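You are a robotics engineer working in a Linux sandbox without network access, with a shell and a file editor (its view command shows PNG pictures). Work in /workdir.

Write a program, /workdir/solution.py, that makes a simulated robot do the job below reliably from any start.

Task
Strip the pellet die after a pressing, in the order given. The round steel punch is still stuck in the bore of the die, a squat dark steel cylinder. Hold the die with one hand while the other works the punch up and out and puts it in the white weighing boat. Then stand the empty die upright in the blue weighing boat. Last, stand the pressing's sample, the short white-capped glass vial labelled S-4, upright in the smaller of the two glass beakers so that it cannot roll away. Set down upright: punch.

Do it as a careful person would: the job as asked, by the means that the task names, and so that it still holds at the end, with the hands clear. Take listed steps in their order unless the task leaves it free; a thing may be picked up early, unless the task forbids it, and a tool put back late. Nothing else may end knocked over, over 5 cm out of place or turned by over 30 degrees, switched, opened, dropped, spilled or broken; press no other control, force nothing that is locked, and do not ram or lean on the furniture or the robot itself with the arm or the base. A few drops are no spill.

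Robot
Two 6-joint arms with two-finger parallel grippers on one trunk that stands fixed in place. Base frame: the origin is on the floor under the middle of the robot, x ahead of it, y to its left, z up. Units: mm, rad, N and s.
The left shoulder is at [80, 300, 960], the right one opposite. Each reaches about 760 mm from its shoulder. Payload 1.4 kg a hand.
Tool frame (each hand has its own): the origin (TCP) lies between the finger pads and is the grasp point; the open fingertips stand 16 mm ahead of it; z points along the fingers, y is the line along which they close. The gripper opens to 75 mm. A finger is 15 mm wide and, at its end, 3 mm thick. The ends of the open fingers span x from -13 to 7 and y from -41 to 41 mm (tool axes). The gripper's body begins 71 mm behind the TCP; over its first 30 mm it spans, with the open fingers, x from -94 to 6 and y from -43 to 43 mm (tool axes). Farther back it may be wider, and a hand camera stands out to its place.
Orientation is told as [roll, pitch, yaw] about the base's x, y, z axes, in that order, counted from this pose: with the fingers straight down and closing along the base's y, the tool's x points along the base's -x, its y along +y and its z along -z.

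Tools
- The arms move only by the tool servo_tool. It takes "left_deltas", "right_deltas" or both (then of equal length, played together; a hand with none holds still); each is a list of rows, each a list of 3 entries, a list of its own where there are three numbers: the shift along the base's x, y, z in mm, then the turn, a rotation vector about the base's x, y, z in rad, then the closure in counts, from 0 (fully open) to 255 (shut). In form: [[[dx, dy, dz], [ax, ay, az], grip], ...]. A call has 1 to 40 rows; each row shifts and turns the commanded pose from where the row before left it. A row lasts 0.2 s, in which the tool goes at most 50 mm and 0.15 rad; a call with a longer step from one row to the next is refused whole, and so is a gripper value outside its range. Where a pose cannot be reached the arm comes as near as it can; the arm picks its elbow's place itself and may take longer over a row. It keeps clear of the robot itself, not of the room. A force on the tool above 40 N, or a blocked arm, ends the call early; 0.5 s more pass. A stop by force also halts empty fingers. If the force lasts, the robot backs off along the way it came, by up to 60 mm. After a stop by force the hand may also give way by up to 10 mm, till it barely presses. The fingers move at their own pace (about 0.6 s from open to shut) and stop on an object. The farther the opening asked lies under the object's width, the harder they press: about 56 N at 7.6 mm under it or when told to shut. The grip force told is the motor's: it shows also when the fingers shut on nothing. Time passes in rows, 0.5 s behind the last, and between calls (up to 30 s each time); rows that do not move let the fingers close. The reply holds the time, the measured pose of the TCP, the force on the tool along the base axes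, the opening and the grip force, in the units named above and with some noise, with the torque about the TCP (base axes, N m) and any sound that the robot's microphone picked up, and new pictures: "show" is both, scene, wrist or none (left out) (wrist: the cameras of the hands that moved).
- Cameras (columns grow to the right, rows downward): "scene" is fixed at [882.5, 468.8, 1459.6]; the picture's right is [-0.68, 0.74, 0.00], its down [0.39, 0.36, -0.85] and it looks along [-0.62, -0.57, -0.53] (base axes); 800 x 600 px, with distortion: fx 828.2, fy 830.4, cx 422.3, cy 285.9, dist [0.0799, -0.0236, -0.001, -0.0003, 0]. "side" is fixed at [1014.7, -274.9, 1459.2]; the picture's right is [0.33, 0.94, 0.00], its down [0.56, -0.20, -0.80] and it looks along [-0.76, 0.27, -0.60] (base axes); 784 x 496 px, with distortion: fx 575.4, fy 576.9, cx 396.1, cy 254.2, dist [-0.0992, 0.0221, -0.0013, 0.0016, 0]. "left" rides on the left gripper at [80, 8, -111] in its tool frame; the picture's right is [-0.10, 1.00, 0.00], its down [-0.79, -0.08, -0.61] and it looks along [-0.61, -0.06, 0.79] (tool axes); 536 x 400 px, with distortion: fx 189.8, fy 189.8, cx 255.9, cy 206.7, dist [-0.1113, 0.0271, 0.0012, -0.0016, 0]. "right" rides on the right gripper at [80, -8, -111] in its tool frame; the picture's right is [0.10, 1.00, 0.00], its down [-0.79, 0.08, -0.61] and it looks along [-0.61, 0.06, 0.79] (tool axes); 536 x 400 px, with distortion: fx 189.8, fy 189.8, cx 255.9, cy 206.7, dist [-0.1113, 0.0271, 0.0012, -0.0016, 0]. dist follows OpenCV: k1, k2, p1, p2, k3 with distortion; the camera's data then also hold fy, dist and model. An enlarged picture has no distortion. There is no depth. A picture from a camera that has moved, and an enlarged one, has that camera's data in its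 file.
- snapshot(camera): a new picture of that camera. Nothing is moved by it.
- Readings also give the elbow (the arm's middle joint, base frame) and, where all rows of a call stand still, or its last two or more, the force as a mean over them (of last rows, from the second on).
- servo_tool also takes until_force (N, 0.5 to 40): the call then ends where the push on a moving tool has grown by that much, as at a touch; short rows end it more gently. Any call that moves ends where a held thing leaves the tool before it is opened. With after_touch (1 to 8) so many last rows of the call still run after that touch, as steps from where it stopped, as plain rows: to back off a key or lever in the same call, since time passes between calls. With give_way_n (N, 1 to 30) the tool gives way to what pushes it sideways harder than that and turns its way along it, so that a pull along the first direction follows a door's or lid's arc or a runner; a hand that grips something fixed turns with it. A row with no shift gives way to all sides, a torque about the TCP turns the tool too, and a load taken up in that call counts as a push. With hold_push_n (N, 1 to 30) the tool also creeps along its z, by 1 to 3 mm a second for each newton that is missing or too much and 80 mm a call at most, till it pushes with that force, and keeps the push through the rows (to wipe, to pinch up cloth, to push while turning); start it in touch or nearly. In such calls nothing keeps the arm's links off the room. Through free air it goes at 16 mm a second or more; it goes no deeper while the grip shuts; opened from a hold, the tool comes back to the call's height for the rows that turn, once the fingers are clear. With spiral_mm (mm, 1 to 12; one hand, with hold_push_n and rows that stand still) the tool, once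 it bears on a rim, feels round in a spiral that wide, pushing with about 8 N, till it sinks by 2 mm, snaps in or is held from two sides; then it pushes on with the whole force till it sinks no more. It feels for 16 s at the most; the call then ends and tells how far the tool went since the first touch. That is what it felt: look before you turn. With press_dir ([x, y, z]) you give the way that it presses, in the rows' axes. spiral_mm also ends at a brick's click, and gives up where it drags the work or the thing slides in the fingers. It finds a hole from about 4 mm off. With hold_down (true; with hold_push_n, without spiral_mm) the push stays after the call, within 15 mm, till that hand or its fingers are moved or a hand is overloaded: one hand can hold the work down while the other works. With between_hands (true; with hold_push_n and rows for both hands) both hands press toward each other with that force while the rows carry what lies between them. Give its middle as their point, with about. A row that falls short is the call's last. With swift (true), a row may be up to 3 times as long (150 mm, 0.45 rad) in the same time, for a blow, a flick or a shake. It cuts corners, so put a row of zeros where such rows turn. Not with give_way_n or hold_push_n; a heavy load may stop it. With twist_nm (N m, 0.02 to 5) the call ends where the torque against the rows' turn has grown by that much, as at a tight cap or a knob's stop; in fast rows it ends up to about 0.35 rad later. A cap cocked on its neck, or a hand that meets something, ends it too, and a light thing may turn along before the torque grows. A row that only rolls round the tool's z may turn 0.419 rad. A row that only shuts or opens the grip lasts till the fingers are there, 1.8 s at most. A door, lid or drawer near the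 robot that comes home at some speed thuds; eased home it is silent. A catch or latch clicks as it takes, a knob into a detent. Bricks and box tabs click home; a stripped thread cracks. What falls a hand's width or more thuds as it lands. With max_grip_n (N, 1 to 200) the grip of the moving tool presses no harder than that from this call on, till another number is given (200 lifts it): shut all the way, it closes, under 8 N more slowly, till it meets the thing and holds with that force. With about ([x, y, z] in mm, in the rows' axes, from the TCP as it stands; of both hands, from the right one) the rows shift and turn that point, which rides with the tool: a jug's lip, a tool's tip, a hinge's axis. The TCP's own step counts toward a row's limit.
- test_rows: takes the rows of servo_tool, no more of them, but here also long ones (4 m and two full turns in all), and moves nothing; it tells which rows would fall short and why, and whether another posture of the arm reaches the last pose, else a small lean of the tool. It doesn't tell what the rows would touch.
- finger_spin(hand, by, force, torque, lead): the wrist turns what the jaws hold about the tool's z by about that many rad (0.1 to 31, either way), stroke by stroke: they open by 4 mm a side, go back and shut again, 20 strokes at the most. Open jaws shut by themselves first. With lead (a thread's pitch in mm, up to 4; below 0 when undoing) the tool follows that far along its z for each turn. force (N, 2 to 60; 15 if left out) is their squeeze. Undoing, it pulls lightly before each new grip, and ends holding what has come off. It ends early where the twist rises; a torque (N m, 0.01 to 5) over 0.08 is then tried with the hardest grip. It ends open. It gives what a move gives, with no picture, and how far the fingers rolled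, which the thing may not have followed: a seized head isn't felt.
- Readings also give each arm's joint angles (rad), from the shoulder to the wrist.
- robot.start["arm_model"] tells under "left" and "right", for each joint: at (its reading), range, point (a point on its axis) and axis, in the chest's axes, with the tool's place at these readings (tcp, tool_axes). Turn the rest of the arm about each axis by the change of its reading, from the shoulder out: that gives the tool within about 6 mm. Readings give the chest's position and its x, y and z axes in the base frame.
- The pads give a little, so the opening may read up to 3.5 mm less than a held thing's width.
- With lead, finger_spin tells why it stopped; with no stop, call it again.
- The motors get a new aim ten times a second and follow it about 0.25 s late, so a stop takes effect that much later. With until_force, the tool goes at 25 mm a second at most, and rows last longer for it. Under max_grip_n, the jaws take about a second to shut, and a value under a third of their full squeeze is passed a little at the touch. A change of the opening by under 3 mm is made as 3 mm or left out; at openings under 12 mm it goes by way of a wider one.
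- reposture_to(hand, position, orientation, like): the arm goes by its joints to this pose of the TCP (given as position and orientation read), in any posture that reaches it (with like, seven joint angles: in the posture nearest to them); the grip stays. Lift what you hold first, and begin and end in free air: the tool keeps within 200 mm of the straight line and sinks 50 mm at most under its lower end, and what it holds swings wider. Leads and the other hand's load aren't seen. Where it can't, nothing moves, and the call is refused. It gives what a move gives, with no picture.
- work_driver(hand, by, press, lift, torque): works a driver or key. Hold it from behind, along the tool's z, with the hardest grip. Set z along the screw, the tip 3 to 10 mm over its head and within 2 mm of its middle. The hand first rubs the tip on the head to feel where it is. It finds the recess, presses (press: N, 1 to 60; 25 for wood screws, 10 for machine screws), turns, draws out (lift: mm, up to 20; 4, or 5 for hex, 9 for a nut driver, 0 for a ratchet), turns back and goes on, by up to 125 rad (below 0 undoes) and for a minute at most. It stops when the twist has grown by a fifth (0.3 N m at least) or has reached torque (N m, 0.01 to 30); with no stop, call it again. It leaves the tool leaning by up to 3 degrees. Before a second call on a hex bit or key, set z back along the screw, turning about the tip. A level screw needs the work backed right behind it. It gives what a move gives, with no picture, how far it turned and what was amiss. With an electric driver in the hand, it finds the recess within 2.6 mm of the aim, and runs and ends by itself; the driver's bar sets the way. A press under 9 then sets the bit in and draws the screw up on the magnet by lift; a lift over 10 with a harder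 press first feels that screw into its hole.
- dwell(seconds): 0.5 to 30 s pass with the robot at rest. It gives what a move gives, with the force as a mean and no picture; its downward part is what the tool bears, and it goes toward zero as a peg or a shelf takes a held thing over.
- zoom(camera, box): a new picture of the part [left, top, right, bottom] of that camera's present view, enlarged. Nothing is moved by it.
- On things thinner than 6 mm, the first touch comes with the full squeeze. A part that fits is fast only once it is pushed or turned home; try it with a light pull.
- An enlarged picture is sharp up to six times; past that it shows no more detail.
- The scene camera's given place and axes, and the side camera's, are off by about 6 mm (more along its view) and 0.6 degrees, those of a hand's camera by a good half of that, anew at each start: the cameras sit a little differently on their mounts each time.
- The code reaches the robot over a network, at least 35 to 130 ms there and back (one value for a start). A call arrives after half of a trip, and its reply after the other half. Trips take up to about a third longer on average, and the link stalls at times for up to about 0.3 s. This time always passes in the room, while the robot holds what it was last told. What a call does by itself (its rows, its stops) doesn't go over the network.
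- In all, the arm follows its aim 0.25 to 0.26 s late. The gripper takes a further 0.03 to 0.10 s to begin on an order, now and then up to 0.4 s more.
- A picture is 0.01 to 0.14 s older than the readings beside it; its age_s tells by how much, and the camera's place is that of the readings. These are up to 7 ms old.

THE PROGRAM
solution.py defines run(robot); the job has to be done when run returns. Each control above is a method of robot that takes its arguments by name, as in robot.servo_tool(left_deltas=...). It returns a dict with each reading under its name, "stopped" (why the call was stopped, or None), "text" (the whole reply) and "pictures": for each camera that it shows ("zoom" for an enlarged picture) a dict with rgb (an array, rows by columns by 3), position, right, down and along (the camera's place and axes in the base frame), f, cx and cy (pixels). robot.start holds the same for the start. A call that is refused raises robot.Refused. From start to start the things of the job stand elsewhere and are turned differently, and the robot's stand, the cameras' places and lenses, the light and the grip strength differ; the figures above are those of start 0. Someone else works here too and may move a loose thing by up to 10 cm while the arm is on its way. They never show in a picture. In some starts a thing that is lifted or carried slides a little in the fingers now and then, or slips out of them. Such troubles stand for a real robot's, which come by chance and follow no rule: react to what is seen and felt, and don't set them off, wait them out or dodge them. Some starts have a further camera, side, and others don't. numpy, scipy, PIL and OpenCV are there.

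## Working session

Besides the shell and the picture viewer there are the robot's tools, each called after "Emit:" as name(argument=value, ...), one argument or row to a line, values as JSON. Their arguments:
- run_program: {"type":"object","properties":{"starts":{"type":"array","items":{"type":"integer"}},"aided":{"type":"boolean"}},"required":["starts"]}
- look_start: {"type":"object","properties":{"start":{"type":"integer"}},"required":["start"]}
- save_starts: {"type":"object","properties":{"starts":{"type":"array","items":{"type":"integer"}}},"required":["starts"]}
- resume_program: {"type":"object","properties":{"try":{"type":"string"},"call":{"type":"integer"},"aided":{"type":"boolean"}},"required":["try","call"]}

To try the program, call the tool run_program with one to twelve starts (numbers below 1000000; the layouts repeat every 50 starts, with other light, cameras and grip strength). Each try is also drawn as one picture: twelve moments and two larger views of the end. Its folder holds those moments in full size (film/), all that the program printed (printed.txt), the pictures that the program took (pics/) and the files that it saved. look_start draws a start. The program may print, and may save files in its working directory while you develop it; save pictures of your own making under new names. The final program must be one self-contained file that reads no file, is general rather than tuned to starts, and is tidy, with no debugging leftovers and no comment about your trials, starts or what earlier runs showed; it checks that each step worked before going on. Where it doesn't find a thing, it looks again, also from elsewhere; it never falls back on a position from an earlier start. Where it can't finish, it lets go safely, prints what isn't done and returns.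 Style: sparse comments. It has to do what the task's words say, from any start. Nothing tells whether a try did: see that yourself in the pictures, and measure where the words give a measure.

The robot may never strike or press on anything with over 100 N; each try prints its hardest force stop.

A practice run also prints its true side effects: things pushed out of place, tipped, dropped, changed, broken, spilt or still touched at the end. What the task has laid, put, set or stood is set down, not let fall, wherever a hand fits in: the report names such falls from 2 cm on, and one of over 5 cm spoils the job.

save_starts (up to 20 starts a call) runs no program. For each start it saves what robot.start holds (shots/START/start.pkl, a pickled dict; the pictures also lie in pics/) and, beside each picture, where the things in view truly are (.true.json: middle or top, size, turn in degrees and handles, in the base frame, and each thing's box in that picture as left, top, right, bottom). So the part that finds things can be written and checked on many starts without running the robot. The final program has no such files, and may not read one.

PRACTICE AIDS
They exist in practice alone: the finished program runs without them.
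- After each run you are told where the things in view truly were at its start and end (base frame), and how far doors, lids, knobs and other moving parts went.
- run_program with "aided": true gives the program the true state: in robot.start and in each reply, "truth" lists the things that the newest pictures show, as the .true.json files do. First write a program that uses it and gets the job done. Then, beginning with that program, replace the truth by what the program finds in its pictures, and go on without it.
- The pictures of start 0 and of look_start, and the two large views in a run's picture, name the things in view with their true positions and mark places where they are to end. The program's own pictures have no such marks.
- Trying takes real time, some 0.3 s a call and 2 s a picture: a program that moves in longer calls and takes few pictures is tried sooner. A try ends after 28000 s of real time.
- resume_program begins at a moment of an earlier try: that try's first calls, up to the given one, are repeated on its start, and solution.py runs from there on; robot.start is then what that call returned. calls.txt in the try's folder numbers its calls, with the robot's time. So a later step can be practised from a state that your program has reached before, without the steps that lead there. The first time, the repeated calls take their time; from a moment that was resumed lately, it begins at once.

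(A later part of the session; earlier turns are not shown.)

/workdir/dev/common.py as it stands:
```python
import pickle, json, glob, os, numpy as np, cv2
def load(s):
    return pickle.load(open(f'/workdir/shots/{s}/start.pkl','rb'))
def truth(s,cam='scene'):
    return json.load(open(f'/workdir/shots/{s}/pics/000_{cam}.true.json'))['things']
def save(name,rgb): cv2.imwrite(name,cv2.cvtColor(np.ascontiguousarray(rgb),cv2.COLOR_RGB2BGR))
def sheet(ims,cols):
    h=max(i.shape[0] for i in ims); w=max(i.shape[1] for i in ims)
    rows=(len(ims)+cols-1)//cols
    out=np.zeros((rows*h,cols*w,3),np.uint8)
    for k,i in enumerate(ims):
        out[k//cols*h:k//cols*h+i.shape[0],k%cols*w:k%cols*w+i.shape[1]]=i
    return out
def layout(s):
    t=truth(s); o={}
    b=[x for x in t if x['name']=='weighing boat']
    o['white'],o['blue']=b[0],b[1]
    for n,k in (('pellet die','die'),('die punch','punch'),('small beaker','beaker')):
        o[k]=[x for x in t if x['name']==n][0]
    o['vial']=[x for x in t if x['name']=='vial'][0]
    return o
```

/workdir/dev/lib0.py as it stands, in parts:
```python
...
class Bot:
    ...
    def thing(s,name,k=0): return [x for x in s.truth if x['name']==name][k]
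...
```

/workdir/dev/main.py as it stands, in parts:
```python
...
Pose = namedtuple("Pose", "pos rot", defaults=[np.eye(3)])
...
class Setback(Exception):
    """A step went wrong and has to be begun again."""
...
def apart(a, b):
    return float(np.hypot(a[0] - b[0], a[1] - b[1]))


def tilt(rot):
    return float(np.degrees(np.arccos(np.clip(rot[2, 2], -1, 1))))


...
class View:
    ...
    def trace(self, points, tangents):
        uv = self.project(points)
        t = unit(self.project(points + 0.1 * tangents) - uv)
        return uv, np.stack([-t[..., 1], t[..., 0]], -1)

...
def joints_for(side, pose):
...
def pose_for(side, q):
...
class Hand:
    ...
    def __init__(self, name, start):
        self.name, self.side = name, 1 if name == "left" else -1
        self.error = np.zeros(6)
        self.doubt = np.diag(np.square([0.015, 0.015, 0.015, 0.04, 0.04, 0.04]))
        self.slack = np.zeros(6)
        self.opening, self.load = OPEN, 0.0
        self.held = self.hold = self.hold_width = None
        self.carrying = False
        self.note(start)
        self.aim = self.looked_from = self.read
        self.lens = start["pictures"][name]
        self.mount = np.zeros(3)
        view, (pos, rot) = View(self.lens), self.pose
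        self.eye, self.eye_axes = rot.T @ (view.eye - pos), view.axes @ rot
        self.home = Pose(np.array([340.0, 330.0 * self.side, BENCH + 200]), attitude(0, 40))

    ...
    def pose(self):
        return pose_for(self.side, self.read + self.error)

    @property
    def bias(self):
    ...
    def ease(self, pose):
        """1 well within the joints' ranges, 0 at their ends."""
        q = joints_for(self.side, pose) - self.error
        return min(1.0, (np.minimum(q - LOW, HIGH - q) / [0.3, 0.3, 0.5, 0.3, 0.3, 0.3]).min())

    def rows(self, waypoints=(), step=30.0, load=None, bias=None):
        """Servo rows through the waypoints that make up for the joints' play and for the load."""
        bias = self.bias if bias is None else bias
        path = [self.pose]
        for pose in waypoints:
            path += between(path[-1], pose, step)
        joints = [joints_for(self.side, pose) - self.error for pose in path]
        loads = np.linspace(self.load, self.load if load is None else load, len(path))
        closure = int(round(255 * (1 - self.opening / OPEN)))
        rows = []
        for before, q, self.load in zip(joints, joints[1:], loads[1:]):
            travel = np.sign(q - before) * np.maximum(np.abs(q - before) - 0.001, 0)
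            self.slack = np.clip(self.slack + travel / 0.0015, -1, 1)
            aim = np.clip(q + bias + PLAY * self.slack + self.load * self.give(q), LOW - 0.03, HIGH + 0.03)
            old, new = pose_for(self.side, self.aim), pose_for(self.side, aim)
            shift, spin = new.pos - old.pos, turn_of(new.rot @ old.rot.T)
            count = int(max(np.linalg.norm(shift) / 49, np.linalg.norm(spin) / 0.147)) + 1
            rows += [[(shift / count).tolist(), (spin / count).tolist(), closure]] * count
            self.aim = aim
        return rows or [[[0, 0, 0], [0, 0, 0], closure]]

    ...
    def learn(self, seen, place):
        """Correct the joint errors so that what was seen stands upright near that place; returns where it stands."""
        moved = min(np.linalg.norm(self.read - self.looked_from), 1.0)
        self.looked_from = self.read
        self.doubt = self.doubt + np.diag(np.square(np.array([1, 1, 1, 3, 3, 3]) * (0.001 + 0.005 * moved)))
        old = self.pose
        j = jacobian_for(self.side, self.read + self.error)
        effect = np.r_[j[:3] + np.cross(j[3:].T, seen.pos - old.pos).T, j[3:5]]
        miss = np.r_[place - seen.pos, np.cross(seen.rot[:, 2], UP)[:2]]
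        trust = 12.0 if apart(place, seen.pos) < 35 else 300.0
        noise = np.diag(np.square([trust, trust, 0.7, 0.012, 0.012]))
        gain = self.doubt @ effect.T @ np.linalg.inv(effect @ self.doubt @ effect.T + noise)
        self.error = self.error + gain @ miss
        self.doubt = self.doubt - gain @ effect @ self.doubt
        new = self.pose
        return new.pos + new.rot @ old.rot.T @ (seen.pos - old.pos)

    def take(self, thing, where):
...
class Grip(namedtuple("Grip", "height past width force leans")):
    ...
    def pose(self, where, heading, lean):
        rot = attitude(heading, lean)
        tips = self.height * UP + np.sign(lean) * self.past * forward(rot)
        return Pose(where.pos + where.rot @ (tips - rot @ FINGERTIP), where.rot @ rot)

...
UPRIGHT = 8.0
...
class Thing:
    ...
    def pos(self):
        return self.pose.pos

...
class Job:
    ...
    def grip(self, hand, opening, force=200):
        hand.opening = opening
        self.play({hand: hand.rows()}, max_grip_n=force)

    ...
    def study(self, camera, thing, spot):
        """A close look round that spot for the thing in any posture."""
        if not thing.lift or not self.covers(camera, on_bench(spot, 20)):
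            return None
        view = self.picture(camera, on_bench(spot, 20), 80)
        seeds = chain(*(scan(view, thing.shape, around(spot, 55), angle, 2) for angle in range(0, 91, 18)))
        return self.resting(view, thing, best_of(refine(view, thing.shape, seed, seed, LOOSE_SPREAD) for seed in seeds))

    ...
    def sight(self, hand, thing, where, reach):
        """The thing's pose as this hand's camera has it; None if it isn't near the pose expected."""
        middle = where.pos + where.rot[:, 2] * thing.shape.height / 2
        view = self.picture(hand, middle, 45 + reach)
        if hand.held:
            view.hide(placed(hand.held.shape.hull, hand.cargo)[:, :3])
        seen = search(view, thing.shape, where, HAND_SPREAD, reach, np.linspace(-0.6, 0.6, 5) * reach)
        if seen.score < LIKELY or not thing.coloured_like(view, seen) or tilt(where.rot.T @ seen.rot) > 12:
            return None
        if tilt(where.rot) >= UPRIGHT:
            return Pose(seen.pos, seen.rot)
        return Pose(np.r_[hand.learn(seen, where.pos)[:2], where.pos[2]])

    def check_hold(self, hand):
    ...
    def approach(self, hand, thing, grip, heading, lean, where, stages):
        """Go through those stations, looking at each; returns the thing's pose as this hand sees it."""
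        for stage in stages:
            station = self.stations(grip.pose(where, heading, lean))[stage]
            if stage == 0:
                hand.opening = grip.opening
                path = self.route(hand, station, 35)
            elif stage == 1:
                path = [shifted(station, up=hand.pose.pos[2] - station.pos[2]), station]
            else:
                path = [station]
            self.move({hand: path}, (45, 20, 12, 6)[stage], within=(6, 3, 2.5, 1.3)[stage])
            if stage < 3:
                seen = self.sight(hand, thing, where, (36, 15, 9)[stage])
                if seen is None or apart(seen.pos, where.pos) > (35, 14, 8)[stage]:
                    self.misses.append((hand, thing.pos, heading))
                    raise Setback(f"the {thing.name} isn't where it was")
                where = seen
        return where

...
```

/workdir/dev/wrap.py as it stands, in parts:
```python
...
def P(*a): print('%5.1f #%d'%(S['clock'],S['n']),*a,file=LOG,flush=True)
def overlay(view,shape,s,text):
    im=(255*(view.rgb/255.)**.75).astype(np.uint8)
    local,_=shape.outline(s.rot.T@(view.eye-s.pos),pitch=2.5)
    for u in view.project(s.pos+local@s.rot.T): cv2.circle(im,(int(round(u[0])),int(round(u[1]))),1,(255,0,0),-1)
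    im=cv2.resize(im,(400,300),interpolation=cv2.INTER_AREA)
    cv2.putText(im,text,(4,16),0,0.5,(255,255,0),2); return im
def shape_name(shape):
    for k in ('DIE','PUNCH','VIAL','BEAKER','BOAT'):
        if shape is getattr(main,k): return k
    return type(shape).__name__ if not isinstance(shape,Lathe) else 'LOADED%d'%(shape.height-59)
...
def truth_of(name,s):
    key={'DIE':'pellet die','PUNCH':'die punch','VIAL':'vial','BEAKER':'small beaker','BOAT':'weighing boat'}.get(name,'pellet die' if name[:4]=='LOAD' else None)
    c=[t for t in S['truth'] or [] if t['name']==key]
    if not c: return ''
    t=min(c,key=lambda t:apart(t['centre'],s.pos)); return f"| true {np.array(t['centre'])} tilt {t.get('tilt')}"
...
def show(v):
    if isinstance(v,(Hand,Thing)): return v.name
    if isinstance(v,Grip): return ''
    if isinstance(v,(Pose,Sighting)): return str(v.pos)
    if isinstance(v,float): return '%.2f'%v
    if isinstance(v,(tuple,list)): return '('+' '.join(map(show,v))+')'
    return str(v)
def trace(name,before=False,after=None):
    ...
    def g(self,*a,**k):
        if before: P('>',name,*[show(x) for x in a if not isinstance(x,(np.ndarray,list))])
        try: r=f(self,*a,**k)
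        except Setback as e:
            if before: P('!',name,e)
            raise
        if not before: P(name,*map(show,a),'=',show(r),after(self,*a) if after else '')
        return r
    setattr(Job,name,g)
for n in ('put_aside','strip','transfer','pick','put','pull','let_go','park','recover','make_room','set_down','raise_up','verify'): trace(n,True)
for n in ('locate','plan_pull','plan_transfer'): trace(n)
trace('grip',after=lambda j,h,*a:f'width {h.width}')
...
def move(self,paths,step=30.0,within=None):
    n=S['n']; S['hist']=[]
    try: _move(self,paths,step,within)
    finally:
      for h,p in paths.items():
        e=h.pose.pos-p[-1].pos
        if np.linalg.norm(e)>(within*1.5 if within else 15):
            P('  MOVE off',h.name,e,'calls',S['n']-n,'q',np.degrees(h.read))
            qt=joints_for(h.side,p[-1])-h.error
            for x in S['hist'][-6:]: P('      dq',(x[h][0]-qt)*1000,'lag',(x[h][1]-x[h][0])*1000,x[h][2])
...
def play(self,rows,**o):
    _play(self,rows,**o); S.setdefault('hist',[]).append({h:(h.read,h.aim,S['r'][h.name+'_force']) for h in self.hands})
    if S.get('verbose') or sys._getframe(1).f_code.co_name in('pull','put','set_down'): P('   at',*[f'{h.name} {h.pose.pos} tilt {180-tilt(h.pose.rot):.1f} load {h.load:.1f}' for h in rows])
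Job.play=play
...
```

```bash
            self.set_upright(thing)
        elif stuck:
            self.strip()
        else:
            self.put(self.pick(thing, thing.lift, on_bench(vessel.pos, thing.seat), vessel), vessel)

    def clear_hands(self):
        """Set down what is carried, let go and draw back."""
        for hand in sorted(self.hands, key=lambda hand: (hand.carrying, -hand.pose.pos[2])):
            if hand.carrying:
                self.put_aside(hand, self.free_spots(hand.held, hand.cargo.pos))
            elif hand.held:
                self.play({hand: hand.rows([hand.pose], load=0.0)})
                self.let_go(hand, 22)
            self.park(hand)

    def left_to_do(self):
        return [(thing, vessel) for thing, vessel in self.chores if not (thing.is_in(vessel) and thing.upright)]

    def work(self):
        self.move({hand: [shifted(hand.pose, up=100), hand.home] for hand in self.hands}, 45)
        for hand in self.hands:
            self.calibrate(hand)
        for _ in range(ROUNDS):
            try:
                self.clear_hands()
                self.take_stock()
                if not self.left_to_do():
                    return
                self.advance(*self.left_to_do()[0])
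            except Setback as setback:
                print(f"Setback: {setback}.")
        raise Impasse("too many setbacks")

    def give_up(self):
        """Draw back; what finds no better place is lowered where it is."""
        for _ in range(3):
            try:
                for hand in self.hands:
                    if hand.carrying and _:
                        self.move({hand: [shifted(hand.pose, up=BENCH - hand.cargo.pos[2])]}, 8)
                        self.let_go(hand, 13)
                self.clear_hands()
                return
            except Setback as setback:
                print(f"Setback: {setback}.")


def run(robot):
    job = Job(robot)
    try:
        job.work()
        print("Done: the punch, the die and the vial stand in their places.")
    except (Impasse, Setback, robot.Refused) as reason:
        job.give_up()
        undone = ", ".join(f"{thing.name} into the {vessel.name}" for thing, vessel in job.left_to_do())
        print(f"Stopped because {reason}. Not done: {undone or 'the last check'}.")
'''
open('main.py','w').write(head+tail)
E
cat > t5.py <<'E'
from main import *
from common import load,layout
import time,sys
class R: pass
for s in range(int(sys.argv[1]),int(sys.argv[2])):
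    r=R(); r.start=load(s); j=Job(r); lay=layout(s); t=time.time()
    for h in j.hands: h.read=h.aim=joints_for(h.side,h.home)
    for k in ('die','white','blue','vial','beaker'): getattr(j,k).pose=Pose(on_bench(lay[k]['centre'])); j.footings.append(getattr(j,k).pos[:2])
    a=j.plan_pull(j.die.pos,j.left); mv=''
    if a[0]<0.45:
        spot=j.roomier_spot(j.left,a[0])
        if spot is None: mv='NO SPOT'
        else:
            p=j.plan_transfer(j.die,LIFT_DIE,spot); mv='move %.2f by %s (%.2f)'%(a[0],(spot-j.die.pos)[:2].astype(int),p[0]); j.die.pose=Pose(spot); a=j.plan_pull(spot,j.left)
    j.die.shape=DIE
    j.right.read=joints_for(-1,HOLD_DIE.pose(j.die.pose,a[1],59)); j.right.width=52
    j.left.read=joints_for(1,PULL_PUNCH.pose(j.die.pose,a[2],63)); j.left.take(j.punch,Pose(j.die.pos+8*UP)); j.left.carrying=True
    w=j.plan_landing(j.left,j.white.pos+3*UP,j.white); j.left.release(); j.punch.pose=j.white.pose
    for h in j.hands: h.read=h.aim=joints_for(h.side,h.home)
    b=j.plan_transfer(j.die,LIFT_DIE,j.blue.pos+7*UP,j.blue); j.die.pose=j.blue.pose
    c=j.plan_transfer(j.vial,LIFT_VIAL,j.beaker.pos+3*UP,j.beaker)
    print(s,'pull %.2f %d %d'%a,'white %.2f %d'%w,'| die %.2f'%b[0],b[1].name[0],'%d %d'%b[2:],'| vial %.2f'%c[0],c[1].name[0],'%d %d'%c[2:],round(time.time()-t),mv,flush=True)
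E
(OMP_NUM_THREADS=1 python3 t5.py 0 20 > /tmp/p1 2>&1 &  OMP_NUM_THREADS=1 python3 t5.py 20 40 > /tmp/p2 2>&1; wait); cat /tmp/p1 /tmp/p2
```

```text
0 pull 0.85 70 -90 white 0.97 -20 | die 0.79 r 30 35 | vial 0.79 r 10 20 2 move 0.25 by [-40 -20] (0.79)
1 pull 0.89 95 -85 white 0.97 -10 | die 0.79 r 30 35 | vial 0.79 r 10 32 1 
2 pull 0.54 75 -75 white 0.98 -25 | die 0.79 r 40 30 | vial 0.79 r 10 40 1 move 0.12 by [-20  20] (0.79)
3 pull 0.54 40 -110 white 0.96 -15 | die 0.79 r 10 30 | vial 0.79 r 10 20 1 
4 pull 0.91 105 -60 white 0.95 -50 | die 0.79 r 50 30 | vial 0.79 r 90 20 1 
5 pull 0.82 95 -65 white 0.98 -15 | die 0.79 l -30 45 | vial 0.79 r 20 30 1 
6 pull 0.94 100 -80 white 0.98 -15 | die 0.79 r 40 40 | vial 0.79 r 20 26 1 
7 pull 0.84 95 -75 white 0.98 -10 | die 0.79 l -30 45 | vial 0.79 r 20 32 1 
8 pull 0.81 60 -100 white 0.97 -20 | die 0.79 l -40 45 | vial 0.79 r 10 32 2 move 0.23 by [-20 -40] (0.79)
9 pull 0.90 95 -100 white 0.94 -55 | die 0.79 r 40 40 | vial 0.79 r 20 20 1 
10 pull 0.93 95 -85 white 0.98 -30 | die 0.79 r 30 30 | vial 0.79 r 10 22 1 
11 pull 0.89 60 -100 white 0.93 -45 | die 0.79 r 40 30 | vial 0.79 r 20 32 1 
12 pull 0.77 65 -95 white 0.95 -40 | die 0.79 r 30 50 | vial 0.79 r 10 36 1 
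13 pull 0.85 95 -85 white 0.95 -65 | die 0.79 r 20 30 | vial 0.79 r 10 24 1 
14 pull 0.90 60 -100 white 0.94 -60 | die 0.79 r 30 30 | vial 0.79 r 10 26 1 
15 pull 0.77 65 -95 white 0.95 -35 | die 0.79 l -40 45 | vial 0.79 r 10 38 1 
16 pull 0.90 85 -75 white 0.97 -5 | die 0.79 l -20 35 | vial 0.79 r 20 28 2 move 0.32 by [  0 120] (0.79)
17 pull 0.90 65 -95 white 0.97 -10 | die 0.79 l -40 35 | vial 0.79 r 20 20 2 move 0.33 by [-20  20] (0.79)
18 pull 0.81 60 -100 white 0.97 -5 | die 0.79 r 30 55 | vial 0.79 r 10 24 1 move 0.25 by [-20  20] (0.79)
19 pull 0.95 95 -85 white 0.97 -5 | die 0.76 r 40 35 | vial 0.79 r 20 20 1 
20 pull 0.95 95 -85 white 0.97 10 | die 0.79 l -30 35 | vial 0.79 r 20 20 1 
21 pull 0.94 95 -85 white 0.97 -10 | die 0.79 l -40 40 | vial 0.79 r 20 30 1 
22 pull 0.86 95 -85 white 0.97 5 | die 0.79 l -30 50 | vial 0.77 r 20 20 1 
23 pull 0.53 65 -95 white 0.96 -45 | die 0.79 r 60 30 | vial 0.79 r 20 28 1 
24 pull 0.89 95 -85 white 0.97 -5 | die 0.74 l -30 35 | vial 0.79 r 10 30 1 
25 pull 0.93 95 -85 white 0.94 -50 | die 0.79 l -40 40 | vial 0.79 r 10 20 1 
26 pull 0.89 100 -65 white 0.98 -25 | die 0.79 l -30 45 | vial 0.79 r 10 36 2 move 0.38 by [-40  20] (0.79)
27 pull 0.78 65 -95 white 0.98 -30 | die 0.79 r 40 30 | vial 0.79 r 10 22 1 
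28 pull 0.91 60 -105 white 0.93 -45 | die 0.79 r 40 30 | vial 0.79 r 10 20 1 
29 pull 0.94 95 -85 white 0.97 0 | die 0.79 l -40 35 | vial 0.79 r 20 24 1 
30 pull 0.89 70 -90 white 0.97 -10 | die 0.71 r 40 45 | vial 0.79 r 10 28 2 move -0.19 by [ 0 80] (0.79)
31 pull 0.76 65 -110 white 0.95 -55 | die 0.79 r 40 30 | vial 0.79 r 10 20 1 
32 pull 0.94 95 -85 white 0.94 -60 | die 0.79 l -40 35 | vial 0.79 r 20 26 1 
33 pull 0.87 60 -100 white 0.95 -30 | die 0.79 r 40 35 | vial 0.79 r 20 38 1 
34 pull 0.66 80 -75 white 0.98 -20 | die 0.79 l -40 40 | vial 0.79 r 20 40 2 move 0.12 by [-60 -80] (0.79)
35 pull 0.54 65 -85 white 0.97 -15 | die 0.79 r 30 45 | vial 0.79 r 10 28 1 
36 pull 0.51 55 -100 white 0.97 -20 | die 0.73 r 30 35 | vial 0.79 r 60 20 1 
37 pull 0.83 60 -105 white 0.96 -40 | die 0.79 r 30 30 | vial 0.79 r 10 24 1 
38 pull 0.60 85 -70 white 0.98 -10 | die 0.75 r 50 55 | vial 0.79 r 20 32 2 move -0.12 by [-40  60] (0.79)
39 pull 0.94 95 -85 white 0.97 -15 | die 0.73 l -40 30 | vial 0.79 r 20 40 1 
```

```bash
cd /workdir/dev; python3 - <<'E'
s=open('main.py').read()
def rep(a,b):
    global s
    assert s.count(a)==1,a
    s=s.replace(a,b)
rep('''        self.error = np.zeros(6)
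''','''        self.error, self.shift = np.zeros(6), np.zeros(3)
''')
rep('''        return pose_for(self.side, self.read + self.error)

''','''        pos, rot = pose_for(self.side, self.read + self.error)
        return Pose(pos + self.shift, rot)

    def reading_at(self, pose):
        return joints_for(self.side, Pose(pose.pos - self.shift, pose.rot)) - self.error

''')
rep("        q = joints_for(self.side, pose) - self.error\n","        q = self.reading_at(pose)\n")
rep("[joints_for(self.side, pose) - self.error for pose in path]","[self.reading_at(pose) for pose in path]")
rep('''        """Correct the joint errors so that what was seen stands upright near that place; returns where it stands."""''',
    '''        """Correct the hand's pose so that what was seen stands upright at or near that place; returns where it stands."""''')
rep('''        trust = 12.0 if apart(place, seen.pos) < 35 else 300.0
        noise = np.diag(np.square([trust, trust, 0.7, 0.012, 0.012]))
''','''        noise = np.diag(np.square([12, 12, 0.7, 0.012, 0.012]))
''')
rep('''        return new.pos + new.rot @ old.rot.T @ (seen.pos - old.pos)
''','''        unshifted = new.pos + new.rot @ old.rot.T @ (seen.pos - old.pos) - self.shift
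        self.shift = np.clip(place - unshifted, -18, 18) * [1, 1, 0]
        return np.r_[(unshifted + self.shift)[:2], place[2]]
''')
rep('''        if tilt(where.rot) >= UPRIGHT:
            return Pose(seen.pos, seen.rot)
        return Pose(np.r_[hand.learn(seen, where.pos)[:2], where.pos[2]])
''','''        if apart(seen.pos, where.pos) > reach + 5:
            return None
        return Pose(hand.learn(seen, where.pos)) if tilt(where.rot) < UPRIGHT else Pose(seen.pos, seen.rot)
''')
rep('''                seen = self.sight(hand, thing, where, (36, 15, 9)[stage])
                if seen is None or apart(seen.pos, where.pos) > (35, 14, 8)[stage]:
                    self.misses.append((hand, thing.pos, heading))
                    raise Setback(f"the {thing.name} isn't where it was")
                where = seen
''','''                where = self.sight(hand, thing, where, (33, 12, 6)[stage])
                if where is None:
                    self.misses.append((hand, thing.pos, heading))
                    raise Setback(f"the {thing.name} isn't where it was")
''')
open('main.py','w').write(s)
w=open('wrap.py').read()
w=w.replace("qt=joints_for(h.side,p[-1])-h.error","qt=h.reading_at(p[-1])")
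w=w.replace("for n in ('put_aside','strip','transfer','pick','put','pull','let_go','park','recover','make_room','set_down','raise_up','verify'): trace(n,True)",
"for n in ('put_aside','strip','advance','pick','put','pull','let_go','park','set_down','set_upright','give_up','hunt_from_elsewhere'): trace(n,True)\ntrace('take_stock',after=lambda j:' | '.join(f'{t.name} {t.pos}'+('' if t.upright else ' TILT %d'%tilt(t.pose.rot)) for t in j.things if t.pose))\ntrace('study');trace('look_for_punch_in_die',after=lambda j:shape_name(j.die.shape))")
w=w.replace("for n in ('locate','plan_pull','plan_transfer'): trace(n)","for n in ('locate','plan_transfer','roomier_spot'): trace(n)")
w=w.replace("('DIE','PUNCH','VIAL','BEAKER','BOAT')","('DIE','PUNCH','VIAL','BEAKER','BOAT','LABELLED_VIAL')").replace("'VIAL':'vial',","'VIAL':'vial','LABELLED_VIAL':'vial',")
w=w.replace("    if isinstance(v,(Pose,Sighting)): return str(v.pos)","    if isinstance(v,Sighting): return f'{v.pos} axis {v.rot[:,2].round(2).tolist()} {v.score:.2f}'\n    if isinstance(v,Pose): return str(v.pos)")
w=w.replace("except Setback as e:","except (Setback,Impasse) as e:")
w=w.replace("sys._getframe(1).f_code.co_name in('pull','put','set_down')","sys._getframe(1).f_code.co_name in('pull','put','set_down','grip')")
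w=w.replace("def run(robot):","""_approach=Job.approach
def approach(self,hand,thing,grip,heading,lean,where,stages):
    P('> approach',hand.name,thing.name,'%d %d'%(heading,lean),list(stages)); r=_approach(self,hand,thing,grip,heading,lean,where,stages)
    if 3 in stages: P('  arrived',hand.pose.pos-grip.pose(r,heading,lean).pos,'shift',hand.shift,'err',np.degrees(hand.error))
    return r
Job.approach=approach
_resting=Job.resting
def resting(self,view,thing,seen):
    if sys._getframe(1).f_code.co_name=='study' and seen:
        IMS.append(overlay(view,thing.shape,seen,f'{len(IMS)} {S["cam"]} study {thing.name} {seen.score:.2f}')); P(f'  study[{len(IMS)-1}]',S['cam'],thing.name,show(seen),truth_of(shape_name(thing.shape),seen))
    return _resting(self,view,thing,seen)
Job.resting=resting
try: import faults; faults.install(S,P)
except ImportError: pass
def run(robot):""")
w=w.replace("trace('study');","")
open('wrap.py','w').write(w)
E
cat > ../lg <<'E'
#!/bin/bash
# compact log view
cd /workdir/runs; for d in "$@"; do echo "== $d"; grep -vE ' at (left|right)|locate .* = True|> park|grip |calibrate|OpenFingers|look\[|held\[|> let_go|> set_down|weigh|> advance|> pick|> pull|> strip|dq ' $d/log.txt | sed 's/= None//; s/  */ /g' | cut -c1-230; done
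E
python3 -c "import wrap"; rm -f log.txt; cat ../solution.py
```

```text
import sys; sys.path.insert(0,'/workdir/dev')
from wrap import run
```

Emit:
run_program(
  starts=[0,2,3,4],
  aided=true,
)

```text
start 0: the program ran to its end; ended at 695 s after 687 calls; force stops 0; side effects: none; picture: runs/013_start0/film.png
truly, at the start (base frame, mm): pellet die middle [450.0, -50.0, 880.0], turned -90.0 degrees; die punch middle [450.0, -50.0, 893.0], turned -90.0 degrees; weighing boat middle [457.0, 146.0, 870.0], turned 62.0 degrees; weighing boat middle [577.0, -89.0, 870.0], turned -108.0 degrees; vial middle [410.0, -250.0, 890.0], turned -90.0 degrees; small beaker middle [490.0, -196.0, 898.0], turned 132.0 degrees; vial cap middle [410.0, -250.0, 917.0], turned -90.0 degrees; tall vial middle [650.0, 400.0, 908.0], turned -90.0 degrees; vial cap middle [650.0, 400.0, 953.0], turned -90.0 degrees; teaspoon middle [640.0, 180.0, 867.0], turned -86.0 degrees; stirring rod middle [630.0, -400.0, 863.0], turned -88.0 degrees; tall vial middle [650.0, 577.0, 911.0], turned -80.0 degrees; vial cap middle [650.0, 577.0, 956.0], turned -80.0 degrees; balance tare button middle [752.0, 150.0, 917.0], slid to -0.0 (shut 0.0, open 2.0); vial middle [650.0, 608.0, 893.0], turned -88.0 degrees; vial cap middle [650.0, 608.0, 920.0], turned -88.0 degrees
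truly, at the end (base frame, mm): pellet die middle [446.0, 8.0, 880.0], turned -84.0 degrees; die punch middle [433.0, 13.0, 925.0], turned -85.0 degrees; weighing boat middle [457.0, 146.0, 870.0], turned 62.0 degrees; weighing boat middle [577.0, -89.0, 870.0], turned -108.0 degrees; vial middle [410.0, -250.0, 890.0], turned -90.0 degrees; small beaker middle [406.0, -175.0, 898.0], turned 132.0 degrees; vial cap middle [410.0, -250.0, 917.0], turned -90.0 degrees; vial cap middle [650.0, 400.0, 953.0], turned -90.0 degrees; stirring rod middle [630.0, -400.0, 863.0], turned -88.0 degrees; tall vial middle [650.0, 400.0, 908.0], turned -90.0 degrees; teaspoon middle [640.0, 180.0, 867.0], turned -86.0 degrees; vial cap middle [650.0, 577.0, 956.0], turned -80.0 degrees; tall vial middle [650.0, 577.0, 911.0], turned -80.0 degrees; vial cap middle [650.0, 608.0, 920.0], turned -88.0 degrees; vial middle [650.0, 608.0, 893.0], turned -88.0 degrees
truly, parts that move: balance tare button slides from 0 (shut) to 2 (open) mm: -0 at the start, -0 to -0 on the way, -0 at the end; pellet press power button slides from 0 (shut) to 2 (open) mm: -0 at the start, -0 to -0 on the way, -0 at the end; pellet press release button slides from 0 (shut) to 2 (open) mm: -0 at the start, -0 to -0 on the way, -0 at the end
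Setback: the punch won't come out.
Setback: the punch won't come out.
Setback: the punch won't come out.
Setback: the punch isn't where it was.
Setback: the punch isn't where it was.
Setback: the punch isn't where it was.
Setback: the punch isn't where it was.
Setback: the punch isn't where it was.
Setback: the punch isn't where it was.
Setback: the punch isn't where it was.
Setback: the punch isn't where it was.
Setback: the punch isn't where it was.
Setback: the punch isn't where it was.
Setback: the punch isn't where it was.
Setback: the punch isn't where it was.
Setback: the punch isn't where it was.
Stopped because too many setbacks. Not done: punch into the white boat, die into the blue boat, vial into the small beaker.

start 2: the program ran to its end; ended at 180 s after 185 calls; force stops 0; side effects: none; picture: runs/013_start2/film.png
truly, at the start (base frame, mm): pellet die middle [500.0, 0.0, 880.0], turned -90.0 degrees; die punch middle [500.0, 0.0, 893.0], turned -90.0 degrees; weighing boat middle [507.0, 112.0, 870.0], turned -10.0 degrees; weighing boat middle [522.0, -110.0, 870.0], turned 64.0 degrees; vial middle [460.0, -200.0, 890.0], turned -90.0 degrees; small beaker middle [611.0, -249.0, 898.0], turned -161.0 degrees; vial cap middle [460.0, -200.0, 917.0], turned -90.0 degrees; stirring rod middle [680.0, -350.0, 863.0], turned -88.0 degrees; teaspoon middle [690.0, 230.0, 867.0], turned -86.0 degrees; tall vial middle [700.0, 450.0, 908.0], turned -90.0 degrees; vial cap middle [700.0, 450.0, 953.0], turned -90.0 degrees; pellet press power button middle [780.0, -405.0, 955.0], slid to -0.0 (shut 0.0, open 2.0); balance tare button middle [802.0, 200.0, 917.0], slid to -0.0 (shut 0.0, open 2.0); pellet press release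 button middle [807.0, -405.0, 976.0], slid to -0.0 (shut 0.0, open 2.0); top bench unit drawer middle [650.0, -600.0, 688.0], slid to 0.0 (shut 0.0, open 475.0); tall vial middle [700.0, 627.0, 911.0], turned -80.0 degrees
truly, at the end (base frame, mm): pellet die middle [522.0, -111.0, 887.0], turned -116.0 degrees; die punch middle [548.0, 77.0, 889.0], turned -86.0 degrees; weighing boat middle [551.0, 76.0, 870.0], turned -11.0 degrees; weighing boat middle [522.0, -111.0, 870.0], turned 64.0 degrees; vial middle [612.0, -249.0, 893.0], turned -94.0 degrees; small beaker middle [611.0, -249.0, 898.0], turned -161.0 degrees; vial cap middle [612.0, -249.0, 920.0], turned -94.0 degrees; stirring rod middle [680.0, -350.0, 863.0], turned -88.0 degrees; vial cap middle [700.0, 450.0, 953.0], turned -90.0 degrees; tall vial middle [700.0, 450.0, 908.0], turned -90.0 degrees; teaspoon middle [690.0, 230.0, 867.0], turned -86.0 degrees
truly, parts that move: pellet press power button slides from 0 (shut) to 2 (open) mm: -0 at the start, -0 to -0 on the way, -0 at the end; balance tare button slides from 0 (shut) to 2 (open) mm: -0 at the start, -0 to -0 on the way, -0 at the end; pellet press release button slides from 0 (shut) to 2 (open) mm: -0 at the start, -0 to -0 on the way, -0 at the end; top bench unit drawer slides from 0 (shut) to 475 (open) mm: 0 at the start, 0 to 0 on the way, 0 at the end; balance right door slides from 0 (shut) to 150 (open) mm: 0 at the start, 0 to 0 on the way, 0 at the end; mixer cup slides from 0 (shut) to 3 (open) mm: -0 at the start, -0 to -0 on the way, -0 at the end
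Done: the punch, the die and the vial stand in their places.

start 3: the program ran to its end; ended at 141 s after 147 calls; force stops 0; side effects: none; picture: runs/013_start3/film.png
truly, at the start (base frame, mm): pellet die middle [400.0, -50.0, 880.0], turned -90.0 degrees; die punch middle [400.0, -50.0, 893.0], turned -90.0 degrees; weighing boat middle [473.0, 207.0, 870.0], turned -176.0 degrees; weighing boat middle [481.0, -59.0, 870.0], turned 168.0 degrees; vial middle [360.0, -250.0, 890.0], turned -90.0 degrees; small beaker middle [473.0, -164.0, 898.0], turned 105.0 degrees; vial cap middle [360.0, -250.0, 917.0], turned -90.0 degrees; stirring rod middle [580.0, -400.0, 863.0], turned -88.0 degrees; tall vial middle [600.0, 400.0, 908.0], turned -90.0 degrees; vial cap middle [600.0, 400.0, 953.0], turned -90.0 degrees; teaspoon middle [590.0, 180.0, 867.0], turned -86.0 degrees; pellet press power button middle [680.0, -455.0, 955.0], slid to -0.0 (shut 0.0, open 2.0); balance tare button middle [702.0, 150.0, 917.0], slid to -0.0 (shut 0.0, open 2.0); tall vial middle [600.0, 577.0, 911.0], turned -80.0 degrees; vial cap middle [600.0, 577.0, 956.0], turned -80.0 degrees; vial middle [600.0, 608.0, 893.0], turned -88.0 degrees
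truly, at the end (base frame, mm): pellet die middle [479.0, -59.0, 887.0], turned -70.0 degrees; die punch middle [470.0, 209.0, 889.0], turned 5.0 degrees; weighing boat middle [475.0, 207.0, 870.0], turned -176.0 degrees; weighing boat middle [479.0, -59.0, 870.0], turned 170.0 degrees; vial middle [473.0, -162.0, 893.0], turned -85.0 degrees; small beaker middle [473.0, -164.0, 898.0], turned 105.0 degrees; vial cap middle [473.0, -162.0, 920.0], turned -85.0 degrees; vial cap middle [600.0, 400.0, 953.0], turned -90.0 degrees; tall vial middle [600.0, 400.0, 908.0], turned -90.0 degrees; stirring rod middle [580.0, -400.0, 863.0], turned -88.0 degrees; teaspoon middle [590.0, 180.0, 867.0], turned -86.0 degrees; vial cap middle [600.0, 577.0, 956.0], turned -80.0 degrees; tall vial middle [600.0, 577.0, 911.0], turned -80.0 degrees; vial cap middle [600.0, 608.0, 920.0], turned -88.0 degrees; vial middle [600.0, 608.0, 893.0], turned -88.0 degrees; vial cap middle [600.0, 639.0, 920.0], turned -96.0 degrees
truly, parts that move: pellet press power button slides from 0 (shut) to 2 (open) mm: -0 at the start, -0 to -0 on the way, -0 at the end; balance tare button slides from 0 (shut) to 2 (open) mm: -0 at the start, -0 to -0 on the way, -0 at the end; balance right door slides from 0 (shut) to 150 (open) mm: 0 at the start, 0 to 0 on the way, 0 at the end; pellet press guard door turns from 0 (shut) to 115 (open) degrees: 0 at the start, 0 to 0 on the way, 0 at the end
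Done: the punch, the die and the vial stand in their places.

start 4: the program ran to its end; ended at 199 s after 203 calls; force stops 0; side effects: none; picture: runs/013_start4/film.png
truly, at the start (base frame, mm): pellet die middle [400.0, 50.0, 880.0], turned -90.0 degrees; die punch middle [400.0, 50.0, 893.0], turned -90.0 degrees; weighing boat middle [396.0, 224.0, 870.0], turned 70.0 degrees; weighing boat middle [533.0, -94.0, 870.0], turned 90.0 degrees; vial middle [360.0, -150.0, 890.0], turned -90.0 degrees; small beaker middle [383.0, -213.0, 898.0], turned 103.0 degrees; stirring rod middle [580.0, -300.0, 863.0], turned -88.0 degrees; pellet press power button middle [680.0, -355.0, 955.0], slid to -0.0 (shut 0.0, open 2.0); vial cap middle [360.0, -150.0, 917.0], turned -90.0 degrees; pellet press release button middle [707.0, -355.0, 976.0], slid to -0.0 (shut 0.0, open 2.0); pellet press start button middle [735.0, -355.0, 998.0], slid to -0.0 (shut 0.0, open 2.0); vortex mixer middle [667.0, -520.0, 897.0], turned -90.0 degrees; mixer cup middle [670.0, -520.0, 942.0], slid to -0.0 (shut 0.0, open 3.0); teaspoon middle [590.0, 280.0, 867.0], turned -86.0 degrees; pellet press guard door middle [761.0, -279.0, 1100.0], turned to 0.0 degrees (shut 0.0, open 115.0); tall vial middle [600.0, 500.0, 908.0], turned -90.0 degrees
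truly, at the end (base frame, mm): pellet die middle [533.0, -94.0, 887.0], turned -116.0 degrees; die punch middle [392.0, 231.0, 889.0], turned -79.0 degrees; weighing boat middle [398.0, 224.0, 870.0], turned 70.0 degrees; weighing boat middle [533.0, -94.0, 870.0], turned 91.0 degrees; vial middle [385.0, -213.0, 893.0], turned -169.0 degrees; small beaker middle [383.0, -213.0, 898.0], turned 103.0 degrees; vial cap middle [385.0, -213.0, 920.0], turned -169.0 degrees; stirring rod middle [580.0, -300.0, 863.0], turned -88.0 degrees; teaspoon middle [590.0, 280.0, 867.0], turned -86.0 degrees; vial cap middle [600.0, 500.0, 953.0], turned -90.0 degrees; pellet press power button middle [680.0, -355.0, 955.0], slid to -0.0 (shut 0.0, open 2.0); tall vial middle [600.0, 500.0, 908.0], turned -90.0 degrees; pellet press release button middle [707.0, -355.0, 976.0], slid to -0.0 (shut 0.0, open 2.0); mixer cup middle [670.0, -520.0, 942.0], slid to -0.0 (shut 0.0, open 3.0); pellet press start button middle [735.0, -355.0, 998.0], slid to -0.0 (shut 0.0, open 2.0); balance tare button middle [702.0, 250.0, 917.0], slid to -0.0 (shut 0.0, open 2.0)
truly, parts that move: pellet press power button slides from 0 (shut) to 2 (open) mm: -0 at the start, -0 to -0 on the way, -0 at the end; pellet press release button slides from 0 (shut) to 2 (open) mm: -0 at the start, -0 to -0 on the way, -0 at the end; pellet press start button slides from 0 (shut) to 2 (open) mm: -0 at the start, -0 to -0 on the way, -0 at the end; mixer cup slides from 0 (shut) to 3 (open) mm: -0 at the start, -0 to -0 on the way, -0 at the end; pellet press guard door turns from 0 (shut) to 115 (open) degrees: 0 at the start, 0 to 0 on the way, 0 at the end; balance tare button slides from 0 (shut) to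 2 (open) mm: -0 at the start, -0 to -0 on the way, -0 at the end; balance right door slides from 0 (shut) to 150 (open) mm: 0 at the start, 0 to 0 on the way, 0 at the end
Setback: the die isn't where it was.
Done: the punch, the die and the vial stand in their places.
```

```bash
cd /workdir; awk '$1+0<=135' runs/013_start0/log.txt | grep -vE 'locate|look\[.*(scene|side)' | cut -c1-190 | sed 's/  */ /g' | sed -n '5,75p'
```

```text
 4.6 #5 > park right
 4.6 #5 > park left
 4.6 #16 take_stock = None blue boat [ 568. -101.5 860. ] | white boat [452.4 138.9 860. ] | small beaker [ 478.3 -208.7 859. ] | die [441.8 -59.6 860. ] | vial [ 398.3 -264.4 859. ]
 4.6 #16 > advance punch white boat
 4.6 #16 > strip
 4.6 #16 roomier_spot left 0.33 = [421.8 -79.6 860. ] 
 4.6 #16 > pick die 
 4.6 #16 plan_transfer die [421.8 -79.6 860. ] None = (0.79 right 30.00 30) 
 4.6 #16 > approach right die 30 30 [0, 1, 2, 3]
 16.5 #18 look[8] right LOADED0 0.67 [447.8 -47.6 860.4] d [ 6. 12. 0.4] tilt 1.3 | true [450. -50. 880.] tilt 0
 18.9 #21 look[9] right LOADED0 0.66 [442.8 -61.2 860.7] d [ 1. -1.6 0.7] tilt 0.3 | true [450. -50. 880.] tilt 0
 21.0 #24 look[10] right LOADED0 0.64 [441.9 -60.1 859.6] d [ 0.1 -0.5 -0.4] tilt 0.2 | true [450. -50. 880.] tilt 0
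 24.6 #28 arrived [-1. 0.2 -0.7] shift [-11.2 -5.8 0. ] err [ 0. 0. 0.2 -0.5 -1.1 -0.6]
 26.1 #29 at right [440.2 -59.4 904.3] tilt 29.8 load 0.0
 26.1 #29 grip right 0 200 = None width 51.5
 30.1 #33 weigh right [ 0. -0. -0. -0. -0. -0.] = None load 6.7
 30.1 #34 held[11] right LOADED0 0.62 [20.6 -0. 38.8] d [-0.3 -0. -0.3] tilt 150.0 | true [450. -51. 889.] tilt 0
 30.1 #34 check_hold right = None hold [20.6 -0. 38.8] swing -30.0 side 0.2 w 51.5
 30.1 #34 > put_aside right
 32.6 #37 held[12] right LOADED0 0.60 [20.6 -0. 38.7] d [ 0. 0. -0.] tilt 150.0 | true [429. -70. 893.] tilt 0
 32.6 #37 check_hold right = None hold [20.6 -0. 38.7] swing -30.0 side 0.1 w 51.5
 32.6 #37 > set_down right [420.6 -80.5 903.9] 13
 37.8 #42 at right [419.5 -81.7 903.5] tilt 29.4 load -0.6
 37.8 #42 > let_go right 13
 39.1 #43 at right [419.4 -81.7 903.9] tilt 29.4 load -0.6
 39.1 #43 grip right 64.50 = None width 64.4
 40.7 #44 > park left
 40.7 #44 > park right
 43.9 #53 take_stock = None blue boat [568.9 -99.8 860. ] | white boat [452.9 139.3 860. ] | small beaker [ 395.2 -186.3 859. ] | die [420.8 -81.4 860. ] | vial [ 398. -264.8 859. ]
 43.9 #53 > advance punch white boat
 43.9 #53 > strip
 43.9 #53 roomier_spot left -0.13 = [440.8 -1.4 860. ] 
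 43.9 #53 > pick die 
 43.9 #53 plan_transfer die [440.8 -1.4 860. ] None = (0.79 right 30.00 30) 
 43.9 #53 > approach right die 30 30 [0, 1, 2, 3]
 50.9 #55 look[20] right LOADED0 0.69 [419.8 -79.1 859.9] d [-1. 2.2 -0.1] tilt 0.1 | true [429. -72. 880.] tilt 0
 52.4 #57 look[21] right LOADED0 0.66 [420.8 -81.9 859.6] d [-0. -0.6 -0.4] tilt 0.1 | true [429. -72. 880.] tilt 0
 53.8 #59 look[22] right LOADED0 0.65 [420.7 -81.3 860.1] d [-0.1 0.1 0.1] tilt 0.1 | true [429. -72. 880.] tilt 0
 55.1 #60 arrived [-0.8 -0.4 -0.9] shift [-10.7 -7.5 -0. ] err [ 0. -0. 0.2 -0.5 -1.1 -0.6]
 56.7 #61 at right [420.4 -82.4 903.4] tilt 29.8 load 0.0
 56.7 #61 grip right 0 200 = None width 51.5
 61.6 #66 weigh right [-0. -0. 0. -0. 0. -0.] = None load 6.7
 61.6 #67 held[23] right LOADED0 0.61 [21. 0.1 38.1] d [0.2 0.1 0. ] tilt 149.9 | true [427. -72. 892.] tilt 1
 61.6 #67 check_hold right = None hold [20.9 0.1 38. ] swing -30.0 side -0.2 w 51.5
 61.6 #67 > put_aside right
 64.5 #70 held[24] right LOADED0 0.61 [20.9 0.2 38. ] d [0. 0. 0.1] tilt 149.9 | true [447. 7. 893.] tilt 1
 64.5 #70 check_hold right = None hold [20.9 0.1 38.1] swing -30.1 side -0.2 w 51.5
 64.5 #70 > set_down right [440. -1.9 903.4] 13
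 70.5 #76 at right [438.4 -4.1 904.5] tilt 29.4 load -0.6
 70.5 #76 > let_go right 13
 72.3 #77 at right [438.3 -4.3 904.7] tilt 29.4 load -0.6
 72.3 #77 grip right 64.50 = None width 64.4
 73.9 #78 > park left
 73.9 #78 > park right
 77.7 #84 take_stock = None blue boat [569.1 -99.6 860. ] | white boat [453. 139.4 860. ] | small beaker [ 394.6 -187.7 859. ] | die [439. -2.1 860. ] | vial [ 398.1 -264.6 859. ]
 77.7 #84 > advance punch white boat
 77.7 #84 > strip
 77.7 #84 > approach right die 100 59 [0, 1]
 83.8 #86 look[30] right LOADED0 0.64 [440. -1.2 862.3] d [1. 1. 2.3] tilt 0.9 | true [446. 6. 880.] tilt 0
 85.6 #88 look[31] right LOADED0 0.67 [438.1 -2.5 858.6] d [-0.9 -0.4 -1.4] tilt 0.2 | true [446. 6. 880.] tilt 0
 85.6 #88 > approach left die -60 63 [0, 1, 2, 3]
 89.7 #90 look[32] left LOADED0 0.57 [442.4 4.8 859.4] d [ 3.5 6.9 -0.6] tilt 2.1 | true [446. 6. 880.] tilt 0
 91.3 #92 look[33] left LOADED0 0.55 [438. -1.4 859.8] d [-0.9 0.8 -0.2] tilt 0.6 | true [446. 6. 880.] tilt 0
 93.5 #95 look[34] left LOADED0 0.58 [440.3 -1. 861. ] d [1.3 1.1 1. ] tilt 0.2 | true [446. 6. 880.] tilt 0
 98.9 #101 arrived [1.1 1. 1.1] shift [-6.2 -6.8 -0. ] err [-0.4 0.2 0.1 -0.4 -0.2 2.4]
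100.3 #102 at left [434.1 6.2 921. ] tilt 63.0 load 0.0
100.3 #102 grip left 0 200 = None width 32.8
100.3 #102 > approach right die 100 59 [2, 3]
101.5 #104 look[35] right LOADED0 0.60 [440.1 -2. 860.8] d [1.1 0.2 0.8] tilt 0.7 | true [446. 6. 880.] tilt 0
106.8 #110 arrived [-0.6 -0.9 -0.7] shift [-11.2 -6.1 -0. ] err [ 0.1 -0.1 0.1 -0.5 -1.9 0.2]
108.3 #111 at right [440.7 -14.2 901.3] tilt 58.9 load 0.0
```

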